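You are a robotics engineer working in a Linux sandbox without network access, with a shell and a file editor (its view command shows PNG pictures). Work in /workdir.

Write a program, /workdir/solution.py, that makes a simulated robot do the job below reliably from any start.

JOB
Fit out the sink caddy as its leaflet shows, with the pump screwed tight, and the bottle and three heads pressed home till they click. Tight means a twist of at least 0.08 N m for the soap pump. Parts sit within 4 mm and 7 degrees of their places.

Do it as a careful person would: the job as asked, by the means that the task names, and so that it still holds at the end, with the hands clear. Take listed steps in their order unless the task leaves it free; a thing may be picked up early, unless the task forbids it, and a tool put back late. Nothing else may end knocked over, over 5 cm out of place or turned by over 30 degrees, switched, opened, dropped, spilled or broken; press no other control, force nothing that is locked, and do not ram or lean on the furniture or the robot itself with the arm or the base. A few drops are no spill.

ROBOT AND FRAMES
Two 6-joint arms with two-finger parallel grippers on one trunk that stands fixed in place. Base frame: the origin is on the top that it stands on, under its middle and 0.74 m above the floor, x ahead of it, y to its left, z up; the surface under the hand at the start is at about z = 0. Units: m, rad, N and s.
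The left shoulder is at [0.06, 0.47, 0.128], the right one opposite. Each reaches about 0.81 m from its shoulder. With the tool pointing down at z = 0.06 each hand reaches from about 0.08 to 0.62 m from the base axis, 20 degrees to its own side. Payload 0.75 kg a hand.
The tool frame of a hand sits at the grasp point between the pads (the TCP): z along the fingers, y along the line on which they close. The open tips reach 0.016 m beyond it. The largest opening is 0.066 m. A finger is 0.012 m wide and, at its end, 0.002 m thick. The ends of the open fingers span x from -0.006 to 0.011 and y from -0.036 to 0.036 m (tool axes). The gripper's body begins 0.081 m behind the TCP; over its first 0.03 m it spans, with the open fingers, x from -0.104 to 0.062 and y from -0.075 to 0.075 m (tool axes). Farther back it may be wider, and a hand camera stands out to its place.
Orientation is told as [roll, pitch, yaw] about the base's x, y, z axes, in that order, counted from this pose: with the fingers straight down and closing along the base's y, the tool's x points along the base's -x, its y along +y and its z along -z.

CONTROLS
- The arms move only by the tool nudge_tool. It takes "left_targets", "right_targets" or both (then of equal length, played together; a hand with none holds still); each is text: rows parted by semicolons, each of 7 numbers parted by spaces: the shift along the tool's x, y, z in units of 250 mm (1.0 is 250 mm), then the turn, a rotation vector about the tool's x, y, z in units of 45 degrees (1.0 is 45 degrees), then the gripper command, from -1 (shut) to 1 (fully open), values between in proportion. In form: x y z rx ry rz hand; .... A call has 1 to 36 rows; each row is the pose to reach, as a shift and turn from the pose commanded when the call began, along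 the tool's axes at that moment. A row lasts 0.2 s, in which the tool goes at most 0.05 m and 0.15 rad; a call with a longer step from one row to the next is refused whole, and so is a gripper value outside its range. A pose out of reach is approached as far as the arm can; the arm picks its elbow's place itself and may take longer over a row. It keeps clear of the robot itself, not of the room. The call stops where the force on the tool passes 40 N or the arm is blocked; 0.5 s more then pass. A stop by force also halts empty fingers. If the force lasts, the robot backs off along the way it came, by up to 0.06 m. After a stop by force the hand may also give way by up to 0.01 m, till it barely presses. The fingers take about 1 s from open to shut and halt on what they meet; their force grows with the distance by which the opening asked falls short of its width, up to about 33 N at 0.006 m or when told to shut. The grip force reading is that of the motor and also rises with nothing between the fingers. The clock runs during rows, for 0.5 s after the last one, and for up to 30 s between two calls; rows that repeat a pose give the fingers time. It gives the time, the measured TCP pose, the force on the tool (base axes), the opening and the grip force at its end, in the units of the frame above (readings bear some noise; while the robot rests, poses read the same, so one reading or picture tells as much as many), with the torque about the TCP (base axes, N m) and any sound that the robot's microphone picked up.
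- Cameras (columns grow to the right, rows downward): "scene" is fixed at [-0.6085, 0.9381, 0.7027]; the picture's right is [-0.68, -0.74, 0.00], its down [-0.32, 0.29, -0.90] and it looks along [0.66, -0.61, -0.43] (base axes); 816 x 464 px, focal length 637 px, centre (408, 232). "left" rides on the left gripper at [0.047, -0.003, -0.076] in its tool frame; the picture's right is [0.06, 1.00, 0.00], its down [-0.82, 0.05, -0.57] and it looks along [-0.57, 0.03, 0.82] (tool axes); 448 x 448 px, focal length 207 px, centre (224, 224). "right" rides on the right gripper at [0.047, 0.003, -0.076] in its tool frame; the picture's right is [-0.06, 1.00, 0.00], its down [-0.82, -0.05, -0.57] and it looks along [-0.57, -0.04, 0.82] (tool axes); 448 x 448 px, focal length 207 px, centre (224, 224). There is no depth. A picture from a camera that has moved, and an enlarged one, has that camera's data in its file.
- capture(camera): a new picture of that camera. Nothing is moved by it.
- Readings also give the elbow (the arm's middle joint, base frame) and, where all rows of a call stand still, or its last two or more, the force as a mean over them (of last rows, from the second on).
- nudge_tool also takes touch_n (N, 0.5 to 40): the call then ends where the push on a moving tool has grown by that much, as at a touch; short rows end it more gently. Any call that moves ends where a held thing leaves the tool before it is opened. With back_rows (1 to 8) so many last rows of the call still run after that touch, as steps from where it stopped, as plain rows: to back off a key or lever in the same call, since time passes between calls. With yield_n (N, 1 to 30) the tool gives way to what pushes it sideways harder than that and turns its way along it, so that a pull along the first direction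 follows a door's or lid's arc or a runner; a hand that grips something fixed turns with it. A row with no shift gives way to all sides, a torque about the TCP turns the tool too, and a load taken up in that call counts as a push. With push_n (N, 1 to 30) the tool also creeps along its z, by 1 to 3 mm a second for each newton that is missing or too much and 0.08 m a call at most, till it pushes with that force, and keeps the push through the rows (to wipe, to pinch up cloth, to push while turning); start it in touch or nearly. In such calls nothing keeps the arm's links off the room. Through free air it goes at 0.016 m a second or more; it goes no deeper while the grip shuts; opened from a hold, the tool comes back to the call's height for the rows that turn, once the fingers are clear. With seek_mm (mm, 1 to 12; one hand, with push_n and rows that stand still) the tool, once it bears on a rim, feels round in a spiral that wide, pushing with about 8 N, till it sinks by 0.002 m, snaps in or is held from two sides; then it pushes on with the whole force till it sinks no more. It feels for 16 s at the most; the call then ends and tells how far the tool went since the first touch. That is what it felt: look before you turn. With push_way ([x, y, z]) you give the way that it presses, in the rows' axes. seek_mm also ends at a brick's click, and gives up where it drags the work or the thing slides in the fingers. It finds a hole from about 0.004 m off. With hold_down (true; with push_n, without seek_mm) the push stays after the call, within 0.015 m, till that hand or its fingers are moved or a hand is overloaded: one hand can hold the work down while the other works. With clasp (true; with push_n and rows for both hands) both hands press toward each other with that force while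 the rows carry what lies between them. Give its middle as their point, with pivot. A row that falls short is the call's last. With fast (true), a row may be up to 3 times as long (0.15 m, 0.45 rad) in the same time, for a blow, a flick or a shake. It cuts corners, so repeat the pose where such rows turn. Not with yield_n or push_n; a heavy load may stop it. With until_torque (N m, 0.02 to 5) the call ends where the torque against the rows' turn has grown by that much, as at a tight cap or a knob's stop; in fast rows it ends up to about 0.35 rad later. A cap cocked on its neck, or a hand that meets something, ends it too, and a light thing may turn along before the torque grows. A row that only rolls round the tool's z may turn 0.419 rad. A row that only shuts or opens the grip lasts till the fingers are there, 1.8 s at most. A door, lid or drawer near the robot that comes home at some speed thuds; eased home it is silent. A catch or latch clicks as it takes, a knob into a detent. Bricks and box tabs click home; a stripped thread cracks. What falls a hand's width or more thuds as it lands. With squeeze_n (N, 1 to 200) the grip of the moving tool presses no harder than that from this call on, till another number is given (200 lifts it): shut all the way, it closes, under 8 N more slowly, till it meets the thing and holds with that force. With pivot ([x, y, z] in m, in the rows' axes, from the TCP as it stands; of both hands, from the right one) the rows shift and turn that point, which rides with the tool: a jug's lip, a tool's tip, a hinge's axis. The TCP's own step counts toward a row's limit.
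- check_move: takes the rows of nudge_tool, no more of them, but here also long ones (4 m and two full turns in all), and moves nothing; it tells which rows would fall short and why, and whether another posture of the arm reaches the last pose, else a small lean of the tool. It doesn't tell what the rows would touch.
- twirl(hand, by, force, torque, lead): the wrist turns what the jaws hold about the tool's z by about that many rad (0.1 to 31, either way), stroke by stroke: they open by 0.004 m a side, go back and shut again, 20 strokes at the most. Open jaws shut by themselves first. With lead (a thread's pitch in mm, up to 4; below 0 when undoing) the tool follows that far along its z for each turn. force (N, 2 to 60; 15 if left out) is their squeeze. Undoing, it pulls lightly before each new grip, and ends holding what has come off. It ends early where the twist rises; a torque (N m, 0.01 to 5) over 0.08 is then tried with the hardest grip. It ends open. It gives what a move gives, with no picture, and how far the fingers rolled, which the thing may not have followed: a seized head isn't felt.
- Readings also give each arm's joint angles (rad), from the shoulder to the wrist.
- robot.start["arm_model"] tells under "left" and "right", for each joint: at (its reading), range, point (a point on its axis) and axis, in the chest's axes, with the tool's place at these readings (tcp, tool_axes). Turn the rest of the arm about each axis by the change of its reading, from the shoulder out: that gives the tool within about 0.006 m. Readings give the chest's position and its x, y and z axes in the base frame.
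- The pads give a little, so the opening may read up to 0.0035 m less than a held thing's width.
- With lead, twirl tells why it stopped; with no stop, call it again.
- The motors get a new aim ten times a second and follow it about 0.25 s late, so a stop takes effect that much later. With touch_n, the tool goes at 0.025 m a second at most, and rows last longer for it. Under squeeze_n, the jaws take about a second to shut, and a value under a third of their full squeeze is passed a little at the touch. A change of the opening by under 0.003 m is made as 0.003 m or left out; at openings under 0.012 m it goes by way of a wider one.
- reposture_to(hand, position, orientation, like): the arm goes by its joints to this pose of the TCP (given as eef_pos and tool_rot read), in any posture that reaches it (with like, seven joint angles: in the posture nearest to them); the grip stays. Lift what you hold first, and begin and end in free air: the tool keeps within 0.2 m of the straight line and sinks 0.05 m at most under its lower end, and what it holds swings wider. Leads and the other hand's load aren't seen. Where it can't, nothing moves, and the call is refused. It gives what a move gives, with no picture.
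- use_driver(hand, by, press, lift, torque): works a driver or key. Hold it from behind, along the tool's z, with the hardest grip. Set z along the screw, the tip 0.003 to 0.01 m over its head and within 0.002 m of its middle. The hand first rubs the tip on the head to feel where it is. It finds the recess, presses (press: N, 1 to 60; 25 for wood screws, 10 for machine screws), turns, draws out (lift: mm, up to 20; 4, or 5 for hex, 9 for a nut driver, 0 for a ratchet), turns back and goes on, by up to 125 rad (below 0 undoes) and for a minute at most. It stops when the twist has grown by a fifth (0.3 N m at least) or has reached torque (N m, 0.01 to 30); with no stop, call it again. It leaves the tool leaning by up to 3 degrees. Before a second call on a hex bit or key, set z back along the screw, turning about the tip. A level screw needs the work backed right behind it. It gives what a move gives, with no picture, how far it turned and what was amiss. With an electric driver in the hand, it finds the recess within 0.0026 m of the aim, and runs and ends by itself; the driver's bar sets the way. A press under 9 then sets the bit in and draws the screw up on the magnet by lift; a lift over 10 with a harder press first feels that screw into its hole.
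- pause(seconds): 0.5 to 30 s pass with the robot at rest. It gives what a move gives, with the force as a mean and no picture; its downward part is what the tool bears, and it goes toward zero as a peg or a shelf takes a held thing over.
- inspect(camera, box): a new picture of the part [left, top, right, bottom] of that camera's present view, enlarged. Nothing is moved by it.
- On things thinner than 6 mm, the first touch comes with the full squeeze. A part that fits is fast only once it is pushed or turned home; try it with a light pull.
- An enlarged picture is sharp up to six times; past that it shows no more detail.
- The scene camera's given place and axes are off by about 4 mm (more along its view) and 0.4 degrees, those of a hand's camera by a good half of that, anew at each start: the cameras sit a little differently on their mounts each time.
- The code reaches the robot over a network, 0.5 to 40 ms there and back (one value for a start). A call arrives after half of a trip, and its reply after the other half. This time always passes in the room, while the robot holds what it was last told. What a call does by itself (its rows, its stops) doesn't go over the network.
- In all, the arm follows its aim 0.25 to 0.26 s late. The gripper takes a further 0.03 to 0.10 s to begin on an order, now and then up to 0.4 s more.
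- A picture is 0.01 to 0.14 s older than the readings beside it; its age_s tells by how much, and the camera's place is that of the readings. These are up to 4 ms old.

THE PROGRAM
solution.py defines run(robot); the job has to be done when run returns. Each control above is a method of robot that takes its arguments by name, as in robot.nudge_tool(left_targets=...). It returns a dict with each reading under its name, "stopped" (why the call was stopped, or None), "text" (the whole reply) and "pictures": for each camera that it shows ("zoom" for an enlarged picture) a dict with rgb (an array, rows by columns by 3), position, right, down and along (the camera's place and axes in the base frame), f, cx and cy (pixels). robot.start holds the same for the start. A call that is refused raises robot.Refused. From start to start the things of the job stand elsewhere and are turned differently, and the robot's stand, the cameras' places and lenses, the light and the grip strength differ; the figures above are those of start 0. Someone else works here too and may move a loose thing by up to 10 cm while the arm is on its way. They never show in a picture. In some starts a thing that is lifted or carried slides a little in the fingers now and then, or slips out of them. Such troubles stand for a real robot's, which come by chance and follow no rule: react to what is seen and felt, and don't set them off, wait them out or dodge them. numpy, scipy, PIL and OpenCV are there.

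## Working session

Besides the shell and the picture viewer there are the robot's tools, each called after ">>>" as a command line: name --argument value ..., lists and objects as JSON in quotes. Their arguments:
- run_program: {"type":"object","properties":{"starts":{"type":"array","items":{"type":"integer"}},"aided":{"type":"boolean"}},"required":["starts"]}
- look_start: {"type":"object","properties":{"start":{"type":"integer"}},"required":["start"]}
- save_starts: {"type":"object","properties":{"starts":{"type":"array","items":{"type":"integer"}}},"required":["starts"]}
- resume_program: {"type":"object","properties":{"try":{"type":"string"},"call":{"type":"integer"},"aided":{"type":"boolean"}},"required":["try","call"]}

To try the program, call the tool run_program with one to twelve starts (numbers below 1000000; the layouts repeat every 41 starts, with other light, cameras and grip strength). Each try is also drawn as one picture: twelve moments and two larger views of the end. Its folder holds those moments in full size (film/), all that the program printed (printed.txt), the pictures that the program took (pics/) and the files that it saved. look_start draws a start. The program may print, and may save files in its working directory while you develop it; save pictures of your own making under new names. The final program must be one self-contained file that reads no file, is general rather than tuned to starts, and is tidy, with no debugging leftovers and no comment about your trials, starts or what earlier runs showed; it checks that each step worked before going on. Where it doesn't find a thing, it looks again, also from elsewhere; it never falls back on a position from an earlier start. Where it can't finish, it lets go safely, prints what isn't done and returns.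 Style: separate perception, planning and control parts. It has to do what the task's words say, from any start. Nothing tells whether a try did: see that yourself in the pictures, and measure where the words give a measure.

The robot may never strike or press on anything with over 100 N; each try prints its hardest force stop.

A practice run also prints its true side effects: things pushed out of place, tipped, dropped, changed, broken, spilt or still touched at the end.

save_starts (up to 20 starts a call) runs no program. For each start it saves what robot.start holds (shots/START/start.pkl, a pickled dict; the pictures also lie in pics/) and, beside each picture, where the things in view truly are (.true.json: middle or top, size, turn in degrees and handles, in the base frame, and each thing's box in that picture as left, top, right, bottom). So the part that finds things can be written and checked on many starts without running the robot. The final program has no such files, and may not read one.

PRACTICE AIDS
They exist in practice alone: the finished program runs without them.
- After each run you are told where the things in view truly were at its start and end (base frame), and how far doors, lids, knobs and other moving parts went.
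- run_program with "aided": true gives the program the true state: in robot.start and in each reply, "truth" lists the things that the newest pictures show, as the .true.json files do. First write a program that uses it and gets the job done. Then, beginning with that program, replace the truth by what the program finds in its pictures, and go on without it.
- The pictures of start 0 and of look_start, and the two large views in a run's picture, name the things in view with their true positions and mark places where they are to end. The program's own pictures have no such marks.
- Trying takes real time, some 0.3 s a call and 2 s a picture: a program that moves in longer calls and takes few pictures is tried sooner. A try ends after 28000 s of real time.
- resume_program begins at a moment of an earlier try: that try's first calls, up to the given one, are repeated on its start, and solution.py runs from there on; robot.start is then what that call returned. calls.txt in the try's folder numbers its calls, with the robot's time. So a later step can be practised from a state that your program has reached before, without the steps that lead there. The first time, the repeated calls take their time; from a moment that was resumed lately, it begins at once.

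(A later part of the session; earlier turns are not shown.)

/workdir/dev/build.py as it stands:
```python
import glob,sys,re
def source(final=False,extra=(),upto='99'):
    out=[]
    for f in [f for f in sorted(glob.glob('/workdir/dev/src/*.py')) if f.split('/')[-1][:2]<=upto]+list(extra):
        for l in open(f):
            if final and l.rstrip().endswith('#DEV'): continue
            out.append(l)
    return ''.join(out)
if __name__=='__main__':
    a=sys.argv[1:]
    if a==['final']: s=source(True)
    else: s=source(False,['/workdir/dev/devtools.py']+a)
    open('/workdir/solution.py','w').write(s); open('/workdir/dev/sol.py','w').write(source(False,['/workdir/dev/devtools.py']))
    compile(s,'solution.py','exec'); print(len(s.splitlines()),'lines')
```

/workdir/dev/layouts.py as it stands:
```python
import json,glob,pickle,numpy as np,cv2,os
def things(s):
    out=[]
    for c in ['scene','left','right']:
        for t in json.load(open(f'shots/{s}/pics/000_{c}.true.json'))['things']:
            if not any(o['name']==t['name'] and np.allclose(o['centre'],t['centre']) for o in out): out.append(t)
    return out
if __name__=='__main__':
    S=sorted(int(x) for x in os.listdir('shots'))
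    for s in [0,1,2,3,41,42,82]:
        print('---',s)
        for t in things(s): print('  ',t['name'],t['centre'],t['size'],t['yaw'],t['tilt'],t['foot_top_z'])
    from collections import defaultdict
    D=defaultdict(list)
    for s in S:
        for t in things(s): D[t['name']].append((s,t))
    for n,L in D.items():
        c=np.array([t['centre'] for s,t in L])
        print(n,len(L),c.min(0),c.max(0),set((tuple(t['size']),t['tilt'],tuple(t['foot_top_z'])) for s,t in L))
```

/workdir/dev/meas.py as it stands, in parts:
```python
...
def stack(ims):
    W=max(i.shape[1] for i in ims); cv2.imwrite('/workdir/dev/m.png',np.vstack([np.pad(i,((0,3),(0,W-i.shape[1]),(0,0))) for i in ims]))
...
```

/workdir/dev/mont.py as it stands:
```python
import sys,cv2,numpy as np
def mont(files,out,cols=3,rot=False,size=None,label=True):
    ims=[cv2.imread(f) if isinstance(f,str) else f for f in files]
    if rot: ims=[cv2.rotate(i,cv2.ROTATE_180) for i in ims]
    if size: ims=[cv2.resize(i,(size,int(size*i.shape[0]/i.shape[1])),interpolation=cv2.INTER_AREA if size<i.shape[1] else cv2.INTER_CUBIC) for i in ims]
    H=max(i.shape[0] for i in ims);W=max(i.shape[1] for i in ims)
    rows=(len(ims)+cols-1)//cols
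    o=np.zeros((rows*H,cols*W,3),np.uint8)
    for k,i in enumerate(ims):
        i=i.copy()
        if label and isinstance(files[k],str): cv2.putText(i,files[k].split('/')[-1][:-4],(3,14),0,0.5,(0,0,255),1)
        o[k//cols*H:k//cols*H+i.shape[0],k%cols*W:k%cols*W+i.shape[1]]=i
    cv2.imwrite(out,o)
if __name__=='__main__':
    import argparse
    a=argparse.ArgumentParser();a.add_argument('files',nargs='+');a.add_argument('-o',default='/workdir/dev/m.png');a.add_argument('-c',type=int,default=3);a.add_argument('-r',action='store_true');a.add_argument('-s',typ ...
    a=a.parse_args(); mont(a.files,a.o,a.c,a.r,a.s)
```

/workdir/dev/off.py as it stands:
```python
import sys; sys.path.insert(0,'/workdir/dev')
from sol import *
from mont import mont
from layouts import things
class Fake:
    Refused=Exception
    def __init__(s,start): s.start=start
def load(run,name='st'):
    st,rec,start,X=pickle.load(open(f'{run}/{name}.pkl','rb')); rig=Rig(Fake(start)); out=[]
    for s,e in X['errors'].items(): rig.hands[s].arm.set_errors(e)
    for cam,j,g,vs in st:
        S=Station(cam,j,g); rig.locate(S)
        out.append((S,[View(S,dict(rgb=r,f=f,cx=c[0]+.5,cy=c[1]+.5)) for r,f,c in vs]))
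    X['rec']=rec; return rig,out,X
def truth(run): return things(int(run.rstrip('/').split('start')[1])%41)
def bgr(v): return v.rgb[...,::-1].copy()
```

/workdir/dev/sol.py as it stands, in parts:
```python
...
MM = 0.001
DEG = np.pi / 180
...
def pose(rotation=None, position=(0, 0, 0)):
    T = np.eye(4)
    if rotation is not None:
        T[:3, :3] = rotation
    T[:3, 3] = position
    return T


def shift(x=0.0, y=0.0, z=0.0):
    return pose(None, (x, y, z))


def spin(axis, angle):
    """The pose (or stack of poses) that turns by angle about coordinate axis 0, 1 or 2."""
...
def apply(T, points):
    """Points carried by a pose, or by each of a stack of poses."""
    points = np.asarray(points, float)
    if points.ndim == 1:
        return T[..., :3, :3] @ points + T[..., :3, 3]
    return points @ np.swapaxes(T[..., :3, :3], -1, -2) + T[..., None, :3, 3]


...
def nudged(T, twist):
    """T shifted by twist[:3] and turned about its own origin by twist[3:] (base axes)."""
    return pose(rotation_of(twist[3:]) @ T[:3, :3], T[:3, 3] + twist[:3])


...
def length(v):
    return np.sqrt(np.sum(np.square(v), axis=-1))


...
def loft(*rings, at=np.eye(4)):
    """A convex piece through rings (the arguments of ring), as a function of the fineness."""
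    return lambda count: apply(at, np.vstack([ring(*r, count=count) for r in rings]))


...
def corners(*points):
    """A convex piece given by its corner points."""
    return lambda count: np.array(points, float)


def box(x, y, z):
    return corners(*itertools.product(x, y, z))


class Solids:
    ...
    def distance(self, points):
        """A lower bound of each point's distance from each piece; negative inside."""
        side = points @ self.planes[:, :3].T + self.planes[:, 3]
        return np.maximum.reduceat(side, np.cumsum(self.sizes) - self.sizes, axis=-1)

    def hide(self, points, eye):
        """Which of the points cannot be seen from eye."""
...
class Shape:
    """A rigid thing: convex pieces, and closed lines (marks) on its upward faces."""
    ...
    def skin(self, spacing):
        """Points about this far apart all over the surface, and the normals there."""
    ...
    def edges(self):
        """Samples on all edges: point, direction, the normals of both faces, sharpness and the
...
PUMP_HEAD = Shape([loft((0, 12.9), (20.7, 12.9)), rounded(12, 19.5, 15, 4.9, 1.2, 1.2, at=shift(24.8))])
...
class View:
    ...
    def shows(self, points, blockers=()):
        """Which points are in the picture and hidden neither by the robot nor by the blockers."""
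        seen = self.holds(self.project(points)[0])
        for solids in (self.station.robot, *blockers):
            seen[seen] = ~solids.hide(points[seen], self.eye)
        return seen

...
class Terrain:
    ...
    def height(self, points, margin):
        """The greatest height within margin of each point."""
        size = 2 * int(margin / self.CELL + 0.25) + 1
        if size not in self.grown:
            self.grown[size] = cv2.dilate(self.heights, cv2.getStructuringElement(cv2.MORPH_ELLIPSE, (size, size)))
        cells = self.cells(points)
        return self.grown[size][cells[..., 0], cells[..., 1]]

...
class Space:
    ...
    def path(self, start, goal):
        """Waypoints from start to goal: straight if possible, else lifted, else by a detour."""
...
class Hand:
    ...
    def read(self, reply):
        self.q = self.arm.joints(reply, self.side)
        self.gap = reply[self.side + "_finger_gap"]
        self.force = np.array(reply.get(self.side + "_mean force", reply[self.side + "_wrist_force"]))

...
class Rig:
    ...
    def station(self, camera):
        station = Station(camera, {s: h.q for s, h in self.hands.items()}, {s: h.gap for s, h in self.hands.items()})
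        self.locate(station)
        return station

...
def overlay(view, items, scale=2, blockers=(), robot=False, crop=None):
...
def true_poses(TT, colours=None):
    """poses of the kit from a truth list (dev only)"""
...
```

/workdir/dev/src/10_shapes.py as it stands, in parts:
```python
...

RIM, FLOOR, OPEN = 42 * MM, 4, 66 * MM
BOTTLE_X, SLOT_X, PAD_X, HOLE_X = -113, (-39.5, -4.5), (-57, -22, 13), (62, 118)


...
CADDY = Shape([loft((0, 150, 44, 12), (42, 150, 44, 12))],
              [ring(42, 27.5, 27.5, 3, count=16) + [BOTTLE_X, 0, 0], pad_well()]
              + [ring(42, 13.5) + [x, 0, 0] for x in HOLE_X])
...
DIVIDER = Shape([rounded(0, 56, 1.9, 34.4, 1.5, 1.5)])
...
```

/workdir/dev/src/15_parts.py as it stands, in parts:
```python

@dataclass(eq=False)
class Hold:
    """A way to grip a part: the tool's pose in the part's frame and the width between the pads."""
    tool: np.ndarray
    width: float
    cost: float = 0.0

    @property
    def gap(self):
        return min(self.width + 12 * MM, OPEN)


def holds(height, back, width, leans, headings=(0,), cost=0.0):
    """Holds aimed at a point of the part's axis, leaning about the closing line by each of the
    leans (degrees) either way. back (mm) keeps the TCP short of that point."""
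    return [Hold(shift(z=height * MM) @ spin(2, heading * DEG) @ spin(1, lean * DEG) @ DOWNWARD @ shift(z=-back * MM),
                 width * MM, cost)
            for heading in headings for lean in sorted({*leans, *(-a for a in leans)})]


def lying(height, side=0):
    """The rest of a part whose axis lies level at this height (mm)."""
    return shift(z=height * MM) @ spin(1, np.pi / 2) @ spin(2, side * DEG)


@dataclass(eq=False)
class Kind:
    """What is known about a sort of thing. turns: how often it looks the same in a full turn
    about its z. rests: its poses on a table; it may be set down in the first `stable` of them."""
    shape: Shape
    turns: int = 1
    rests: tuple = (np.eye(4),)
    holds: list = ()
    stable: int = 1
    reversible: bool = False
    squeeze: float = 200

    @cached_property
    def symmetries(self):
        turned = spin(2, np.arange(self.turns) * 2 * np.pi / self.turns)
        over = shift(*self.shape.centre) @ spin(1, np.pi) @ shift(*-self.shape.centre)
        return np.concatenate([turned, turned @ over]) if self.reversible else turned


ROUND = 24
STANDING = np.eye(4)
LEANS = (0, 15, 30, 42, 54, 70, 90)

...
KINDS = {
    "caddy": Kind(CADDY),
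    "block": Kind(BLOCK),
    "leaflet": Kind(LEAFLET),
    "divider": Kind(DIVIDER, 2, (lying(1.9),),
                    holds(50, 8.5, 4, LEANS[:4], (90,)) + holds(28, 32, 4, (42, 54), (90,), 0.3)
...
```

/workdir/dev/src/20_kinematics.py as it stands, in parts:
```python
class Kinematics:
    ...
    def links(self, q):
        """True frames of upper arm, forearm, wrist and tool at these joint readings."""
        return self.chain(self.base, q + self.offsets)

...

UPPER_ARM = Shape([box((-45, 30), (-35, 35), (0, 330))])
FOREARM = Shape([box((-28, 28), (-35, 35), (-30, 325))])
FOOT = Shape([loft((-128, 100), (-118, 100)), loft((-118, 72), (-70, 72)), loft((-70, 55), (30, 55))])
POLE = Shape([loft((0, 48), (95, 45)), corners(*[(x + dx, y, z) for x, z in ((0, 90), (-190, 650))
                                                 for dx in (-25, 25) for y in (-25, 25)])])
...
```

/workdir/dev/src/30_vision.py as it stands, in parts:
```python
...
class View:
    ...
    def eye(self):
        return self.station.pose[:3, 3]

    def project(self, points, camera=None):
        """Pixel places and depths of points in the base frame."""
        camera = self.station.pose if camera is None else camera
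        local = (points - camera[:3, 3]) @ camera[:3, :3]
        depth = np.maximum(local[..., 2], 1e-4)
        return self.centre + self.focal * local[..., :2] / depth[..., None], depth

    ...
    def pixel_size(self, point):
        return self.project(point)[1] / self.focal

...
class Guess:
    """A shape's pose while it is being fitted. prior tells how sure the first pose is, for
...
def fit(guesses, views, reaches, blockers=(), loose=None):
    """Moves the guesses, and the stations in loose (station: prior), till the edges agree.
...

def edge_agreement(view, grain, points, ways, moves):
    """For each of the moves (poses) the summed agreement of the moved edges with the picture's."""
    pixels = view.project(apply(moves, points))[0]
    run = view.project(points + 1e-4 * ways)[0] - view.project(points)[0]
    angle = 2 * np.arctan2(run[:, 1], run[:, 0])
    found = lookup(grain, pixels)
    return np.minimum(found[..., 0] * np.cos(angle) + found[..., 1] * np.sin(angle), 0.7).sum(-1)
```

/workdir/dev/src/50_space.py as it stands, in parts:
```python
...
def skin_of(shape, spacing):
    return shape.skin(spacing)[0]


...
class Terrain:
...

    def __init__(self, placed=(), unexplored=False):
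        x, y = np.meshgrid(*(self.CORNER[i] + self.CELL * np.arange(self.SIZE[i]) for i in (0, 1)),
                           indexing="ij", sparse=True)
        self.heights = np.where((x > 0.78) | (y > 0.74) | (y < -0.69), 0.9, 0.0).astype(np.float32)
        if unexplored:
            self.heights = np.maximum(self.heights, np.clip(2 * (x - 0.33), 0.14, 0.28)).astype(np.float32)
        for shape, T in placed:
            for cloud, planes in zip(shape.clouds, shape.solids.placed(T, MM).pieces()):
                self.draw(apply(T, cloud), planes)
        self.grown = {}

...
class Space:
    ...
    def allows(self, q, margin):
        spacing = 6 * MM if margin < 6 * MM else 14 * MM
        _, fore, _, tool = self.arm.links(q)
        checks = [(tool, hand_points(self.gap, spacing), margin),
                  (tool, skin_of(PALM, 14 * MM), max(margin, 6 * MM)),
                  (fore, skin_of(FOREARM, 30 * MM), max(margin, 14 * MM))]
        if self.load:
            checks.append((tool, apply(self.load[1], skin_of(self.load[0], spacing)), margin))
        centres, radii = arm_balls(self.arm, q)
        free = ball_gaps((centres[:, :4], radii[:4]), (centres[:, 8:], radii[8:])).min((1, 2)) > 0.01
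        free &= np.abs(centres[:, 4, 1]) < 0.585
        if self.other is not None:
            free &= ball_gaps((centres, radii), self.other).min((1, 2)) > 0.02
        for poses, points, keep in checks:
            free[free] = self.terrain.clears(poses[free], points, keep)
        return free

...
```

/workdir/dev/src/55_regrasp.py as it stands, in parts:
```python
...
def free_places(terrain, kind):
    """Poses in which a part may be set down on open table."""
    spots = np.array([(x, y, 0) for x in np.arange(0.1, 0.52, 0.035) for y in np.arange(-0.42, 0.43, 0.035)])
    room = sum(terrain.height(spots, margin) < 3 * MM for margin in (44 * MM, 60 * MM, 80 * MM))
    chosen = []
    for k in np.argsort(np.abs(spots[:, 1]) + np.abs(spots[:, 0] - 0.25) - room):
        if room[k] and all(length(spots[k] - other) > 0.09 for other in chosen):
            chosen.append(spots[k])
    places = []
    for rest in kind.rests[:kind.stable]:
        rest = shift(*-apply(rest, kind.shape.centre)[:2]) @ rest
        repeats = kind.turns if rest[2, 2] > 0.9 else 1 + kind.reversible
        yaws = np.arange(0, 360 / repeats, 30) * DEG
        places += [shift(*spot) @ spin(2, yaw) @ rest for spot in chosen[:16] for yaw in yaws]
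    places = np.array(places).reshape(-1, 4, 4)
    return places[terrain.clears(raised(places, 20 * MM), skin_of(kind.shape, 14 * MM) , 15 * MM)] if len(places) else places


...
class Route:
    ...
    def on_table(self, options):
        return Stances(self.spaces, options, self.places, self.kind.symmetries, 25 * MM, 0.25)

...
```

View /workdir/dev/m.png

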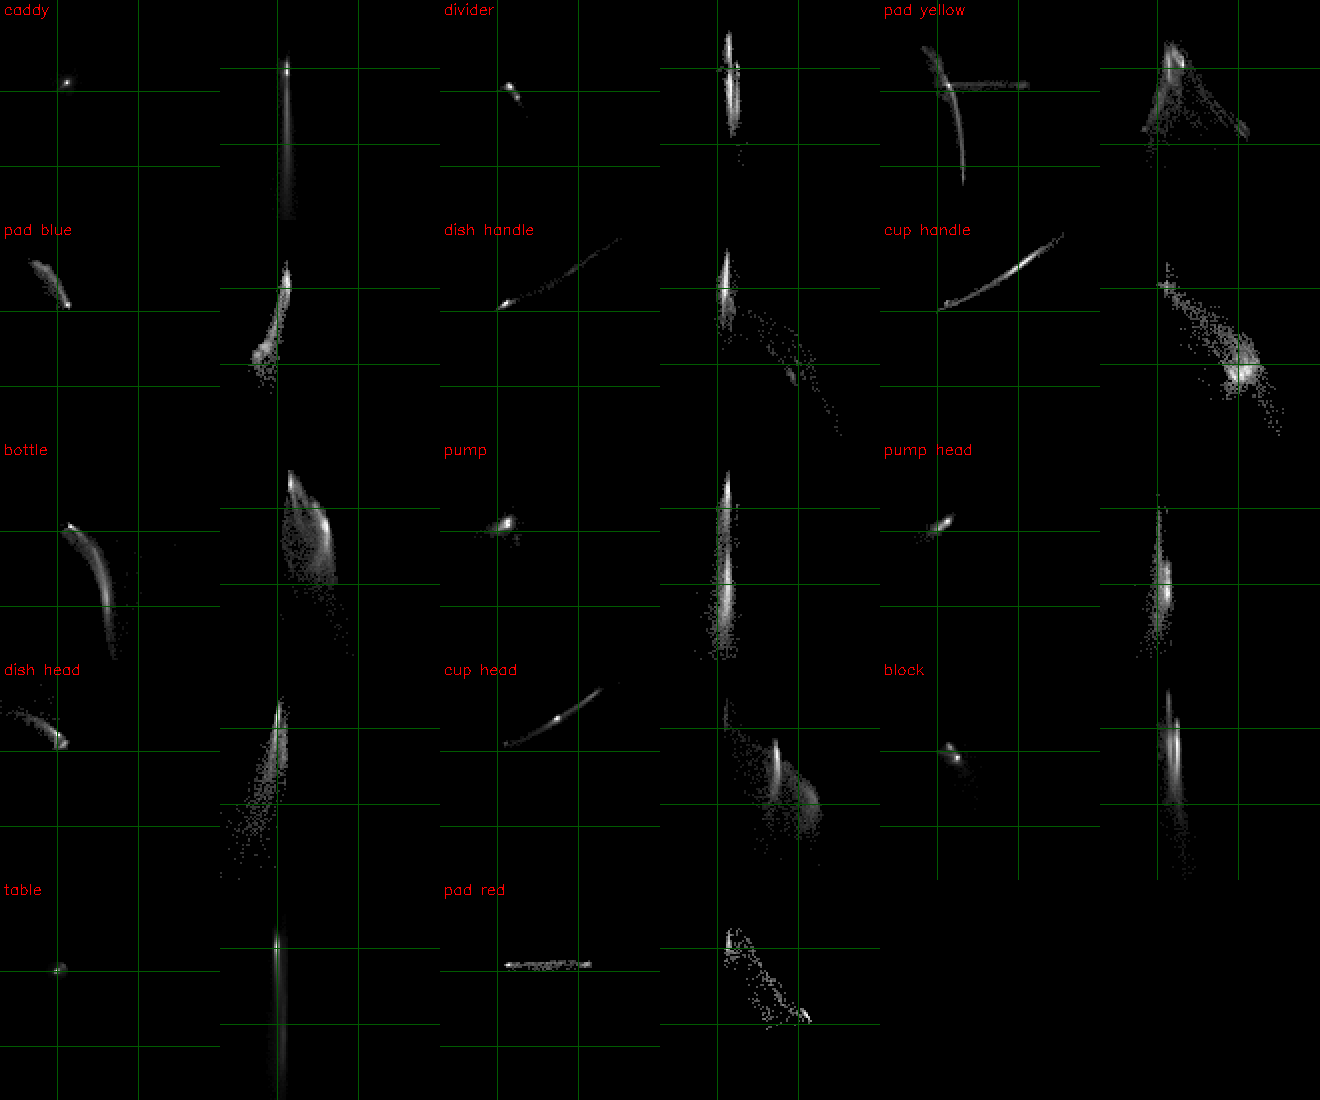

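```bash
cd /workdir; python3 - <<'E'
p='dev/src/15_parts.py'; s=open(p).read()
a=s.index('@dataclass(eq=False)\nclass Thing')
s=s[:a]+'''@dataclass(eq=False)
class Thing:
    """A thing on the table. paints names, for each piece of its shape, the main colour and then
    lesser ones. A part has a seat: its pose on its parent once fitted; entry is how far above the
    seat it first meets anything. rider_of is the thing that it now stands in or on."""
    name: str
    kind: Kind
    paints: tuple
    parent: "Thing" = None
    seat: np.ndarray = None
    entry: float = 0.0
    fastening: str = None
    pose: np.ndarray = None
    rider_of: "Thing" = None

    @property
    def shape(self):
        return self.kind.shape


def kit():
    """The caddy, block and leaflet, then the parts in the leaflet's order."""
    things = {name: Thing(name, KINDS[name], (paint,)) for name, paint in (
        ("caddy", "white black"), ("leaflet", "white tan black red pink orange yellow blue sky"), ("block", "tan white"))}

    def add(name, kind, paints, parent, x, z, entry, fastening=None):
        things[name] = Thing(name, KINDS[kind], tuple(paints.split(",")), things[parent],
                             shift(x * MM, 0, z * MM), entry * MM, fastening)

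    for name, x in zip(("first divider", "second divider"), SLOT_X):
        add(name, "divider", "white", "caddy", x, FLOOR, 42 - FLOOR)
    add("bottle", "bottle", "orange white tan black, orange", "caddy", BOTTLE_X, FLOOR, 42 - FLOOR, "click")
    add("pump", "pump", "white, black, black, white", "bottle", 0, 21, 75, "screw")
    add("pump head", "pump head", "black", "pump", 0, 92, 12, "click")
    add("dish handle", "dish handle", "white", "caddy", HOLE_X[0], FLOOR, 42 - FLOOR)
    add("cup handle", "cup handle", "pink", "caddy", HOLE_X[1], FLOOR, 42 - FLOOR)
    add("dish head", "dish head", "white, white, sky white blue black", "dish handle", 0, 95, 12, "click")
    add("cup head", "cup head", "pink", "cup handle", 0, 115, 12, "click")
    for colour, x in zip(("blue", "yellow", "red"), PAD_X):
        add(colour + " pad", "pad", colour + " white" + {"blue": " sky", "yellow": " tan", "red": ""}[colour],
            "caddy", x, FLOOR, 56)
    return things
'''
open(p,'w').write(s)
p='dev/src/30_vision.py'; s=open(p).read()
s=s[:s.index('\n\ndef edge_agreement')]
open(p,'w').write(s)
E
cat > dev/src/40_detection.py <<'E'


# ======================================================================================
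# Perception: finding things by their colours and silhouettes
# ======================================================================================

# Each paint is a line in the space of log(R/G), log(B/G) and log(G), counted from the table's colour.
PAINTS = {"table": ((0, 0, -0.8), (0, 0, 0.4)), "white": ((0.12, 0.1, -0.45), (0.12, 0.1, 0.7)),
          "black": ((0.09, 0.08, -2.5), (0.11, 0.1, -0.9)), "tan": ((0.27, -0.13, -1), (0.24, -0.08, 0.1)),
          "yellow": ((0.2, -0.35, 0.1), (0.38, -1.3, -0.3)), "orange": ((0.48, -0.4, -0.3), (0.7, -1.3, -0.4)),
          "red": ((0.5, 0.08, -0.4), (1.4, 0.08, -1.1)), "pink": ((0.48, 0.28, -0.4), (1.5, 0.92, -1.3)),
          "blue": ((0, 0.38, -0.55), (-0.25, 0.7, -1.1)), "sky": ((0.02, 0.2, 0.1), (-0.3, 0.4, -0.8))}
TABLE, EXPLAINED = 0, len(PAINTS)


def paint_map(view):
    """For each 2 x 2 pixels of the picture the number of the nearest paint."""
    small = cv2.resize(view.rgb.astype(np.float32), None, fx=0.5, fy=0.5, interpolation=cv2.INTER_AREA)
    red, green, blue = np.moveaxis(np.log(cv2.GaussianBlur(small, (0, 0), 0.5) + 8), -1, 0)
    colour = np.dstack([red - green, blue - green, green])
    table = (2 * green - red - blue > 0.15) & (np.abs(red - blue) < 0.3) & (green > 4)
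    colour -= np.median(colour[table], 0) if table.mean() > 0.04 else np.float32([-0.16, -0.08, 4.95])
    scale = np.float32([1, 1, 0.15])
    gaps = []
    for first, last in np.float32(list(PAINTS.values())) * scale:
        offset, run = colour * scale - first, last - first
        gaps.append(length(offset - np.clip(offset @ run / (run @ run), 0, 1)[..., None] * run))
    return np.argmin(gaps, 0).astype(np.uint8)


@lru_cache(None)
def painted_skin(shape, paints):
    """Points on a shape, their normals, and what each paint seen there says for it (-1 to 1)."""
    points, normals = shape.skin(shape.radius / (7 if len(shape.pieces) < 3 else 13))
    merits = np.full((len(shape.pieces), len(PAINTS) + 1), -0.5)
    merits[:, TABLE], merits[:, EXPLAINED] = -1, 0
    for merit, names in zip(merits, itertools.cycle(paints)):
        for rank, name in enumerate(names.split()):
            merit[list(PAINTS).index(name)] = 0.5 if rank else 1
    return points - 0.7 * MM * normals, normals, merits[shape.solids.distance(points).argmin(1)]


class Scan:
    """The paints in some views. What is explained (the robot, things found) is struck out."""

    def __init__(self, views):
        self.paints = {view: paint_map(view) for view in views}
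        self.ground = {}
        for view, paints in self.paints.items():
            rows, columns = np.indices(np.array(paints.shape) // 2).reshape(2, -1)
            rays = view.rays(4 * np.c_[columns, rows] + 1.5)
            self.ground[view] = view.eye + rays * view.eye[2] / np.maximum(-rays[:, 2:], 0.02)
            self.strike_out(view, view.station.robot.hide(self.ground[view], view.eye))

    def strike_out(self, view, covered):
        covered = cv2.dilate(covered.reshape(len(self.paints[view]) // 2, -1).astype(np.uint8), np.ones((2, 2)))
        self.paints[view][np.kron(covered, np.ones((2, 2), np.uint8)) > 0] = EXPLAINED

    def explain(self, shape, T, grow=3 * MM):
        solids = shape.solids.placed(T, grow)
        for view in self.facing(apply(T, shape.centre), shape.radius + grow):
            self.strike_out(view, solids.hide(self.ground[view], view.eye))

    def confine(self, edges):
        """Strikes out all that lies beyond the table."""
        for view, ground in self.ground.items():
            self.strike_out(view, ~on_the_table(ground, edges))

    def facing(self, point, radius):
        return [view for view in self.paints if view.holds(view.project(point)[0], -radius / view.pixel_size(point))
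                and (point - view.eye) @ view.station.pose[:3, 2] > -radius]

    def at(self, view, pixels, image=None, outside=EXPLAINED):
        image = self.paints[view] if image is None else image
        cells = (np.clip(pixels, 0, view.size - 1) / 2).astype(int)
        return np.where(view.holds(pixels, 0), image[cells[..., 1], cells[..., 0]], outside)

    def table_edges(self):
        """The y of the table's right and left edge."""
        x, y = np.arange(0.17, 0.45, 0.01), np.arange(-0.85, 0.85, 0.005)
        points = np.stack(np.broadcast_arrays(x[:, None], y, 0.0), -1)
        paints = np.concatenate([self.at(view, view.project(points)[0]) for view in self.paints])
        table = np.sum(paints == TABLE, 0) > 0.4 * np.sum(paints != EXPLAINED, 0) + 3
        table = np.convolve(table, np.ones(5), "same") > 2.5
        return min(y[table].min(initial=0), NARROWEST[0]), max(y[table].max(initial=0), NARROWEST[1])

    def score(self, thing, poses):
        """How much of the pictures speaks for the thing at each of the poses, and how much speaks at all."""
        points, normals, merits = painted_skin(thing.shape, thing.paints)
        placed = apply(poses, points)
        normals = normals @ np.swapaxes(poses[:, :3, :3], 1, 2)
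        total, weight = np.zeros((2, len(poses)))
        for view in self.facing(placed[0].mean(0), thing.shape.radius):
            paints = self.at(view, view.project(placed)[0])
            sight = view.eye - placed
            share = np.maximum(np.sum(sight * normals, -1), 0) / np.maximum(length(sight), 0.05) ** 3
            total += np.sum(share * merits[np.arange(len(points)), paints], 1)
            weight += np.sum(share * np.where(paints == EXPLAINED, 0.1 * view.holds(view.project(placed)[0]), 1), 1)
        return total, weight + 1e-9

    def likeness(self, thing, T):
        return np.divide(*self.score(thing, T[None]))[0]

    def seeds(self, thing, piece, height, edges):
        """Places on the table where most views show the main paint of a piece at this height."""
        x, y = np.arange(-0.06, 0.72, 5 * MM), np.arange(*edges, 5 * MM)
        points = np.stack(np.broadcast_arrays(x[:, None], y, height), -1)
        paint = list(PAINTS).index(thing.paints[piece % len(thing.paints)].split()[0])
        paints = np.array([self.at(view, view.project(points)[0]) for view in self.paints])
        votes = np.float32(np.sum(paints == paint, 0) / (np.sum(paints != EXPLAINED, 0) + 1.0))
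        size = thing.shape.solids.radii[piece] / (5 * MM)
        votes = cv2.GaussianBlur(votes, (0, 0), 0.3 * size)
        peaks = np.argwhere((votes == cv2.dilate(votes, np.ones((9, 9)))) & (votes > max(0.05, 0.45 * votes.max())))
        return [points[i, j] for i, j in sorted(peaks, key=lambda peak: -votes[tuple(peak)])[:3]]

    def climb(self, thing, heart, poses):
        """Moves each of the poses to where it scores best; returns the best few with their scores."""
        step = thing.shape.radius / 4
        for keep in (99, 16, 10, 6, 6, 6, 6):
            moves = [shift(*step * way) for way in np.array([(0, 0), (1, 0), (-1, 0), (0, 1), (0, -1)])]
            tries = np.array(moves)[:, None] @ poses
            if keep <= 10:
                turn = [0, 0, 0, 0, 0, 1.2 * step / thing.shape.radius]
                turned = [[nudged(T @ shift(*heart), way * np.array(turn)) @ shift(*-heart) for T in poses] for way in (1, -1)]
                tries = np.concatenate([tries, turned])
            scores = self.score(thing, tries.reshape(-1, 4, 4))[0].reshape(len(tries), -1)
            order = np.argsort(-scores.max(0))[:keep]
            poses, scores = tries[scores.argmax(0)[order], order], scores.max(0)[order]
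            step *= 0.7
        return poses, scores

    def search(self, thing, edges, blockers):
        """The thing's pose on the table as a fitted guess, or None."""
        shape, found = thing.shape, []
        piece = int(np.argmax([np.ptp(cloud, axis=0).prod() for cloud in shape.clouds]))
        heart = shape.solids.centres[piece]
        for rest in thing.kind.rests:
            centred = shift(*-apply(rest, heart)[:2]) @ rest
            turned = spin(2, np.arange(0, 360 / thing.kind.repeats(rest), 15) * DEG) @ centred
            for seed in self.seeds(thing, piece, apply(rest, heart)[2], edges):
                found += zip(*self.climb(thing, heart, shift(*seed[:2]) @ turned))
        if not found:
            return None
        best = max(found, key=lambda entry: entry[1])[0]
        guess = refit(thing, best, self.facing(apply(best, shape.centre), 0), blockers, 0.15 * shape.radius, True)
        guess.likeness = self.likeness(thing, guess.pose)  #DEV
        return guess if self.likeness(thing, guess.pose) > 0.25 else None


def on_the_table(points, edges):
    x, y = points[..., 0], points[..., 1]
    return (x > -0.08) & (x < 0.76) & (y > edges[0] + 8 * MM) & (y < edges[1] - 8 * MM)


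def refit(thing, T, views, blockers, reach, either_way=False):
    """Fits a thing that rests on the table within reach of T; either_way also tries it end for end."""
    shape, starts = thing.shape, [T]
    if either_way and thing.kind.repeats(T) == 1:
        middle = apply(T, shape.centre)
        starts.append(shift(*middle) @ spin(2, np.pi) @ shift(*-middle) @ T)
    guesses = [Guess(shape, start, on_table(reach, reach / shape.radius)) for start in starts]
    for guess in guesses:
        fit([guess], views, narrowing(reach), blockers)
    return max(guesses, key=lambda guess: guess.support + 0.03 * (guess is guesses[0]))


def narrowing(reach):
    return np.geomspace(max(reach, 2.5 * MM), 1.5 * MM, 3 + (reach > 5 * MM))
E
python3 - <<'E'
p='/workdir/dev/src/15_parts.py'; s=open(p).read()
s=s.replace('''        return np.concatenate([turned, turned @ over]) if self.reversible else turned
''','''        return np.concatenate([turned, turned @ over]) if self.reversible else turned

    def repeats(self, T):
        """How often it looks the same in a full turn about the vertical when it rests at T."""
        return self.turns if abs(T[2, 2]) > 0.9 else 1 + self.reversible
''')
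open(p,'w').write(s)
p='/workdir/dev/src/55_regrasp.py'; s=open(p).read()
s=s.replace('''        repeats = kind.turns if rest[2, 2] > 0.9 else 1 + kind.reversible
        yaws = np.arange(0, 360 / repeats, 30) * DEG''','''        yaws = np.arange(0, 360 / kind.repeats(rest), 30) * DEG''')
open(p,'w').write(s)
p='/workdir/dev/src/10_shapes.py'; s=open(p).read()
s=s.replace("RIM, FLOOR, OPEN = 42 * MM, 4, 66 * MM\n","RIM, FLOOR, OPEN = 42 * MM, 4, 66 * MM\nNARROWEST = (-0.56, 0.56)\n")
open(p,'w').write(s)
E
cat > dev/t24.py <<'E'
from off import *
cv2.setNumThreads(1); ims=[]
for r in sys.argv[1:]:
    rig,G,X=load(r); views=[v for S,vs in G[:12] for v in vs[1:]]; TT=truth(r); P=true_poses(TT); K=kit(); t0=time.time()
    off=X['caddy'][:3,3]-P['caddy'][:3,3]
    scan=Scan(views); edges=scan.table_edges(); scan.confine(edges); scan.explain(CADDY,X['caddy']); bl=[CADDY.solids.placed(X['caddy'])]; items=[]
    print(r,np.round(edges,3),'%.1f'%(time.time()-t0),end=' | ')
    for n in ['leaflet','block','bottle','blue pad','yellow pad','red pad','cup head','cup handle','dish head','pump','dish handle','pump head']:
        t=K[n]; g=scan.search(t,edges,bl)
        if g is None: print(n,'NONE',end=' | '); continue
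        c=apply(g.pose,t.shape.centre); d=min([length(c-off-apply(T,t.shape.centre)) for m,T in P.items() if m==n or m[-3:]==n[-3:]=='pad'],default=np.nan)
        print('%s %.2f %.2f %.0f'%(n,g.likeness,g.support,d*1e3),end=' | ')
        scan.explain(t.shape,g.pose); bl.append(t.shape.solids.placed(g.pose)); items.append((t.shape,g.pose))
        if n=='block':
            for x in (0,-.045): T=g.pose@shift(x,0,.004); scan.explain(DIVIDER,T); items.append((DIVIDER,T))
    print('%.1fs'%(time.time()-t0))
    if len(sys.argv)==2:
        for sh,T in items:
            c=apply(T,sh.centre); v=min(views,key=lambda v:length(v.project(c)[0]-224)+300*length(v.eye-c)); u=v.project(c)[0]; R=int(sh.radius/v.pixel_size(c)*1.2)*3
            im=overlay(v,[(sh,T)],3); ims.append(cv2.resize(cv2.getRectSubPix(im,(2*R,2*R),tuple(3*u)),(270,270),interpolation=cv2.INTER_AREA))
        mont(ims,'dev/m.png',5)
E
python3 dev/build.py; python3 dev/t24.py runs/017* runs/014_start12 runs/014_start21;  python3 dev/t24.py runs/017_start2
```

```text
1691 lines
runs/017_start1 [-0.77  0.57] 0.8 | leaflet 0.86 0.83 1 | block 0.85 0.78 1 | bottle 0.83 0.89 0 | blue pad 0.57 0.66 1 | yellow pad 0.64 0.71 1 | red pad 0.59 0.78 1 | cup head 0.90 0.68 0 | cup handle 0.88 0.95 1 | dish head 0.73 0.75 1 | pump 0.61 0.90 0 | dish handle 0.91 0.85 1 | pump head 0.25 0.87 1 | 7.7s
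runs/017_start2 [-0.56  0.77] 0.7 | leaflet 0.86 0.89 2 | block 0.83 0.72 1 | bottle 0.81 0.90 0 | blue pad 0.60 0.71 2 | yellow pad 0.67 0.85 2 | red pad 0.61 0.84 1 | cup head 0.93 0.72 1 | cup handle 0.84 0.83 1 | dish head 0.67 0.55 1 | pump 0.80 0.77 1 | dish handle 0.90 0.89 1 | pump head NONE | 7.5s
runs/017_start3 [-0.57  0.77] 0.8 | leaflet 0.86 0.89 1 | block 0.85 0.70 1 | bottle 0.84 0.97 1 | blue pad 0.60 0.72 1 | yellow pad 0.64 0.83 1 | red pad 0.64 0.63 1 | cup head 0.98 0.74 0 | cup handle 0.91 0.80 2 | dish head 0.66 0.61 1 | pump 0.70 0.80 0 | dish handle 0.90 0.85 1 | pump head 0.31 0.89 1 | 8.4s
runs/017_start5 [-0.72  0.61] 0.7 | leaflet 0.85 0.82 2 | block 0.88 0.79 3 | bottle 0.82 0.84 3 | blue pad 0.58 0.61 4 | yellow pad 0.64 0.87 5 | red pad 0.61 0.74 2 | cup head 0.96 0.76 3 | cup handle 0.86 0.96 3 | dish head 0.72 0.55 4 | pump 0.67 0.72 2 | dish handle 0.92 0.86 3 | pump head 0.65 0.19 683 | 7.6s
runs/017_start7 [-0.77  0.57] 0.8 | leaflet 0.93 0.83 nan | block 0.88 0.82 4 | bottle 0.82 0.90 3 | blue pad 0.61 0.64 6 | yellow pad 0.65 0.76 2 | red pad 0.62 0.74 6 | cup head 0.98 0.70 3 | cup handle 0.88 0.95 2 | dish head 0.73 0.60 1 | pump 0.69 0.80 2 | dish handle 0.86 0.86 2 | pump head 0.77 0.25 392 | 7.4s
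runs/017_start8 [-0.67  0.67] 0.7 | leaflet 0.91 0.81 2 | block 0.89 0.80 3 | bottle 0.84 0.82 5 | blue pad 0.57 0.75 3 | yellow pad 0.68 0.75 3 | red pad 0.63 0.66 2 | cup head 0.95 0.75 3 | cup handle 0.90 0.96 3 | dish head 0.68 0.66 1 | pump 0.71 0.86 4 | dish handle 0.75 0.87 2 | pump head 0.33 0.84 2 | 7.3s
runs/014_start12 [-0.71  0.62] 0.7 | leaflet 0.89 0.90 3 | block 0.85 0.64 2 | bottle 0.77 0.91 2 | blue pad 0.58 0.66 3 | yellow pad 0.67 0.72 4 | red pad 0.61 0.66 2 | cup head 0.95 0.79 2 | cup handle 0.92 1.00 4 | dish head 0.69 0.56 5 | pump 0.68 0.77 2 | dish handle 0.89 0.82 3 | pump head 0.35 0.91 3 | 7.4s
runs/014_start21 [-0.62  0.71] 0.7 | leaflet 0.90 0.78 1 | block 0.84 0.68 1 | bottle 0.83 0.89 1 | blue pad 0.50 0.57 1 | yellow pad 0.65 0.86 1 | red pad 0.59 0.64 1 | cup head 0.96 0.79 0 | cup handle 0.89 0.80 1 | dish head 0.66 0.67 1 | pump 0.68 0.79 1 | dish handle 0.83 0.75 1 | pump head NONE | 7.9s
runs/017_start2 [-0.56  0.77] 0.9 | leaflet 0.86 0.89 2 | block 0.83 0.72 1 | bottle 0.81 0.90 0 | blue pad 0.60 0.71 2 | yellow pad 0.67 0.85 2 | red pad 0.61 0.84 1 | cup head 0.93 0.72 1 | cup handle 0.84 0.83 1 | dish head 0.67 0.55 1 | pump 0.80 0.77 1 | dish handle 0.90 0.89 1 | pump head NONE | 8.4s
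```

View /workdir/dev/m.png

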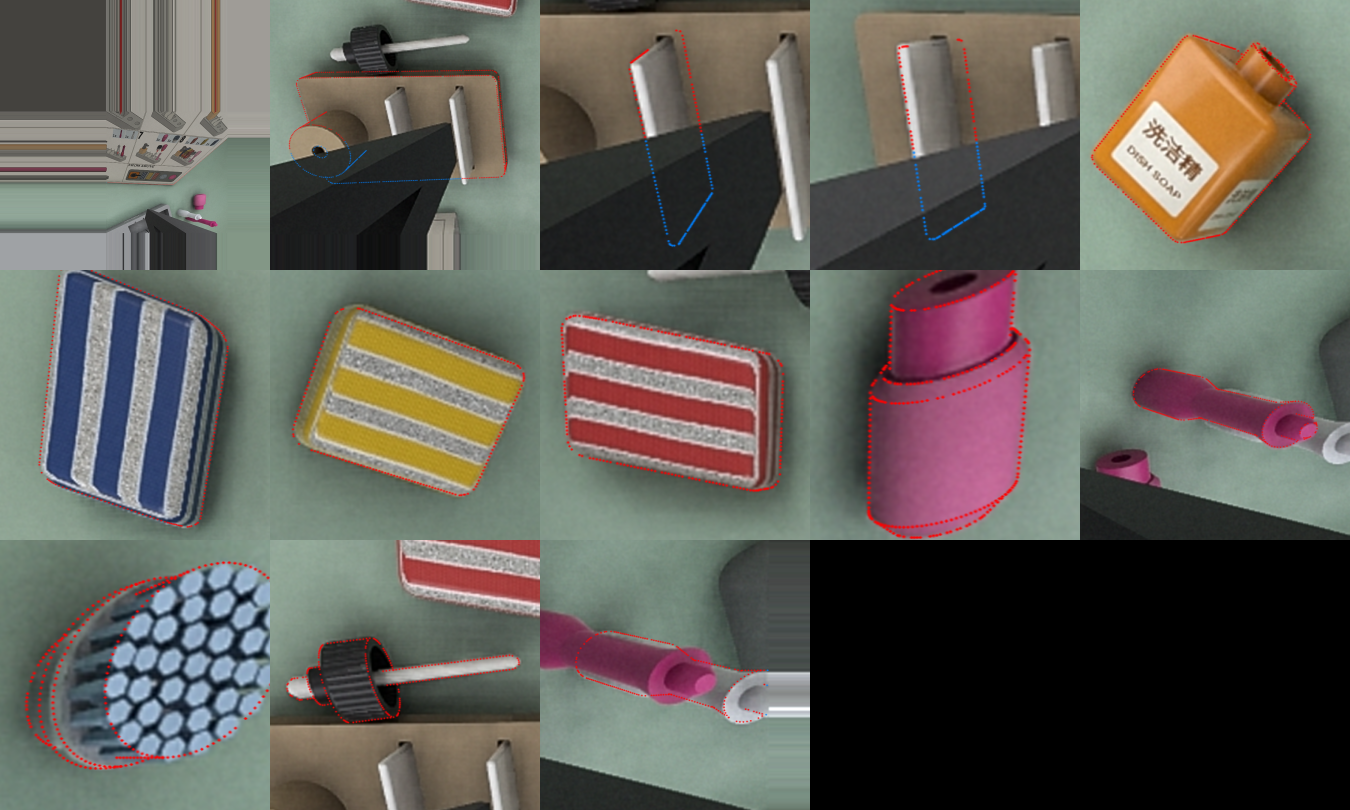

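```bash
cd /workdir; rm dev/m.png; cat > dev/t25.py <<'E'
from off import *
ims=[]; PAL=np.uint8([(120,200,120),(255,255,255),(0,0,0),(100,150,190),(0,255,255),(0,140,255),(0,0,255),(200,80,255),(255,0,0),(255,220,150),(90,90,90)])
for r,k in (('runs/017_start2',None),('runs/017_start5',None),('runs/014_start21',None)):
    rig,G,X=load(r); views=[v for S,vs in G[:12] for v in vs[1:]]; P=true_poses(truth(r)); c=apply(P['pump head'],PUMP_HEAD.centre)
    scan=Scan(views); scan.confine(scan.table_edges()); scan.explain(CADDY,X['caddy'])
    for v in [v for v in views if v.shows(c[None])[0]][:2]:
        ims+=[bgr(v),cv2.resize(PAL[scan.paints[v]],None,fx=2,fy=2,interpolation=0)]
mont(ims,'dev/m.png',4,size=336)
E
python3 dev/t25.py
```

```text
(no output)
```

View /workdir/dev/m.png

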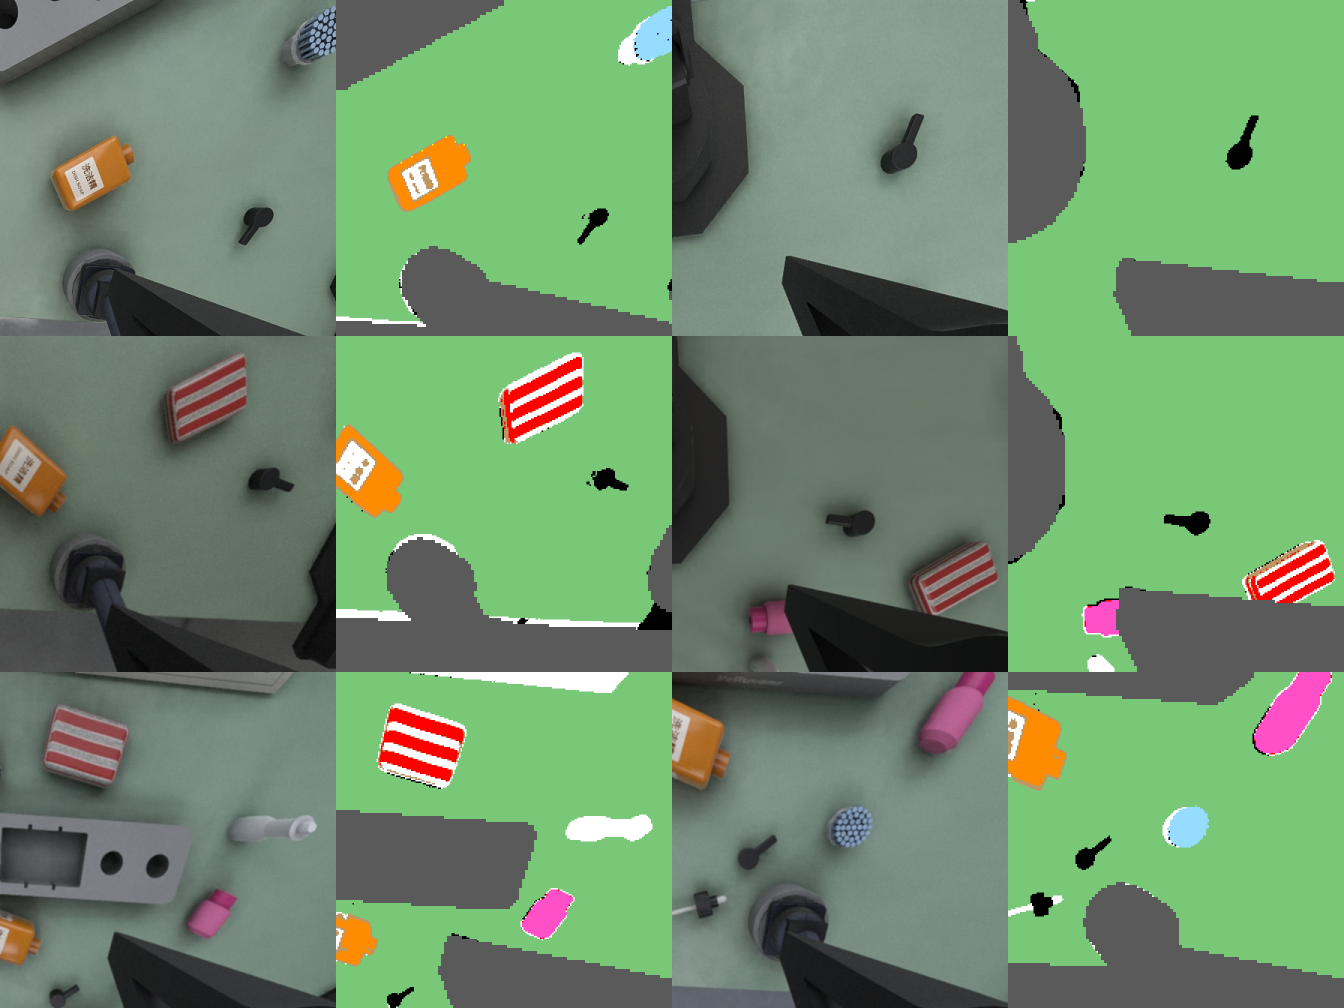

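```bash
cd /workdir; python3 - <<'E'
p='dev/src/40_detection.py'; s=open(p).read()
s=s.replace('"table": ((0, 0, -0.8), (0, 0, 0.4))','"table": ((0, 0, -0.5), (0, 0, 0.4))').replace('((0.09, 0.08, -2.5), (0.11, 0.1, -0.9))','((0.08, 0.07, -2.5), (0.08, 0.07, -0.85))')
s=s.replace("(x > -0.08)","(x > -0.055)")
a=s.index("                found += zip(*self.climb"); b=s.index("def on_the_table")
s=s[:a]+'''                poses, scores = self.climb(thing, heart, shift(*seed[:2]) @ turned)
                found.append((scores[0], poses[0]))
        best, merit = None, 0.0
        for score, T in sorted(found, key=lambda entry: -entry[0])[:3]:
            if score > 0.4 * max(entry[0] for entry in found):
                guess = refit(thing, T, self.facing(apply(T, shape.centre), 0), blockers, 0.15 * shape.radius, True)
                likeness = self.likeness(thing, guess.pose)
                guess.likeness = likeness  #DEV
                if likeness > 0.25 and guess.support > 0.4 and likeness + guess.support > merit:
                    best, merit = guess, likeness + guess.support
        return best


'''+s[b:]
open(p,'w').write(s)
p='dev/src/20_kinematics.py'; s=open(p).read()
s=s.replace("FOOT = Shape([loft((-128, 100), (-118, 100)), loft((-118, 72), (-70, 72)), loft((-70, 55), (30, 55))])",
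"FOOT = Shape([loft((-128, 110), (-118, 110)), loft((-118, 72), (-70, 72)), loft((-70, 55), (30, 55)),\n              box((-200, -40), (-120, 120), (-128, -50))])")
s=s.replace("loft((0, 48), (95, 45))","loft((0, 56), (30, 56), (95, 45))")
s=s.replace("UPPER_ARM = Shape([box((-45, 30), (-35, 35), (0, 330))])","UPPER_ARM = Shape([corners(*[(x, y, z) for x, z in ((-30, 0), (30, 0), (-85, 320), (25, 335)) for y in (-35, 35)])])")
open(p,'w').write(s)
p='dev/src/50_space.py'; s=open(p).read()
s=s.replace("def __init__(self, placed=(), unexplored=False):","def __init__(self, placed, edges, unexplored=False):")
s=s.replace("np.where((x > 0.78) | (y > 0.74) | (y < -0.69), 0.9, 0.0).astype(np.float32)","np.where((x > 0.78) | (y < edges[0] - 0.025), 0.9, 0.22 * (y > edges[1] + 0.02)).astype(np.float32)")
s=s.replace("_, fore, _, tool = self.arm.links(q)\n        checks","upper, fore, _, tool = self.arm.links(q)\n        checks")
s=s.replace("(fore, skin_of(FOREARM, 30 * MM), max(margin, 14 * MM))]","(fore, skin_of(FOREARM, 30 * MM), max(margin, 14 * MM)),\n                  (upper, UPPER_ARM.points[4:], 6 * MM)]")
s=s.replace("        free &= np.abs(centres[:, 4, 1]) < 0.585\n","")
open(p,'w').write(s)
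E
python3 dev/build.py; python3 dev/t24.py runs/017* runs/014_start12 runs/014_start21 | sed 's/leaflet.*dish head/../'
```

```text
1696 lines
runs/017_start1 [-0.77  0.57] 0.9 | .. 0.72 0.73 1 | pump 0.73 0.90 0 | dish handle 0.90 0.85 1 | pump head 0.39 0.87 1 | 7.7s
runs/017_start2 [-0.56  0.77] 0.7 | .. 0.66 0.57 1 | pump 0.73 0.77 1 | dish handle 0.90 0.89 1 | pump head 0.34 0.72 2 | 7.9s
runs/017_start3 [-0.57  0.77] 0.7 | .. 0.65 0.61 1 | pump 0.67 0.80 0 | dish handle 0.91 0.86 1 | pump head 0.45 0.88 1 | 8.3s
runs/017_start5 [-0.72  0.61] 0.8 | .. 0.69 0.54 4 | pump 0.69 0.72 2 | dish handle 0.93 0.89 3 | pump head 0.53 0.78 3 | 7.8s
runs/017_start7 [-0.77  0.57] 0.8 | .. 0.71 0.60 1 | pump 0.65 0.80 2 | dish handle 0.86 0.86 2 | pump head 0.35 0.83 2 | 8.2s
runs/017_start8 [-0.67  0.67] 0.7 | .. 0.67 0.66 1 | pump 0.58 0.86 4 | dish handle 0.75 0.87 2 | pump head 0.61 0.84 2 | 7.7s
runs/014_start12 [-0.71  0.62] 0.7 | .. 0.68 0.56 5 | pump 0.63 0.78 2 | dish handle 0.89 0.82 3 | pump head 0.47 0.91 3 | 8.0s
runs/014_start21 [-0.62  0.71] 0.8 | .. 0.66 0.67 1 | pump 0.64 0.80 1 | dish handle 0.83 0.75 1 | pump head 0.38 0.83 1 | 8.8s
```

```bash
cd /workdir; sed -i 's/return points - 0.7 \* MM \* normals/return points - 1.5 * MM * normals/' dev/src/40_detection.py; python3 dev/build.py; python3 dev/t24.py runs/017_start[127] runs/014_start21 | sed 's/leaflet.*dish head/../'; python3 - <<'E'
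import sys; sys.path.insert(0,'dev')
from off import *
r='runs/017_start2'; rig,G,X=load(r); views=[v for S,vs in G[:12] for v in vs[1:]]; K=kit(); scan=Scan(views); e=scan.table_edges(); scan.confine(e)
T=true_poses(truth(r))['pump head']; t=K['pump head']; g=refit(t,T,views,[],.005,True); pts,nr,me=painted_skin(t.shape,t.paints); print(len(pts),g.support)
for v in scan.facing(g.pose[:3,3],0): print(np.bincount(scan.at(v,v.project(apply(g.pose,pts))[0]),minlength=11), v.pixel_size(g.pose[:3,3])*1e3)
E
```

```text
1696 lines
runs/017_start1 [-0.77  0.57] 0.9 | .. 0.75 0.73 1 | pump 0.81 0.90 0 | dish handle 0.94 0.85 1 | pump head 0.54 0.87 1 | 8.4s
runs/017_start2 [-0.56  0.77] 0.8 | .. 0.68 0.58 1 | pump 0.74 0.77 1 | dish handle 0.88 0.88 1 | pump head 0.45 0.72 2 | 8.7s
runs/017_start7 [-0.77  0.57] 0.8 | .. 0.73 0.60 1 | pump 0.70 0.80 2 | dish handle 0.87 0.86 2 | pump head 0.46 0.83 2 | 8.8s
runs/014_start21 [-0.62  0.71] 0.8 | .. 0.67 0.67 1 | pump 0.72 0.80 1 | dish handle 0.85 0.75 1 | pump head 0.47 0.83 1 | 9.0s
242 0.7661757390381108
[ 50   0 192   0   0   0   0   0   0   0   0] 1.0753955351327917
[ 68   0 174   0   0   0   0   0   0   0   0] 0.8371561149885595
[ 62  49 131   0   0   0   0   0   0   0   0] 1.231485816756436
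[ 51   1 190   0   0   0   0   0   0   0   0] 1.003893386972535
```

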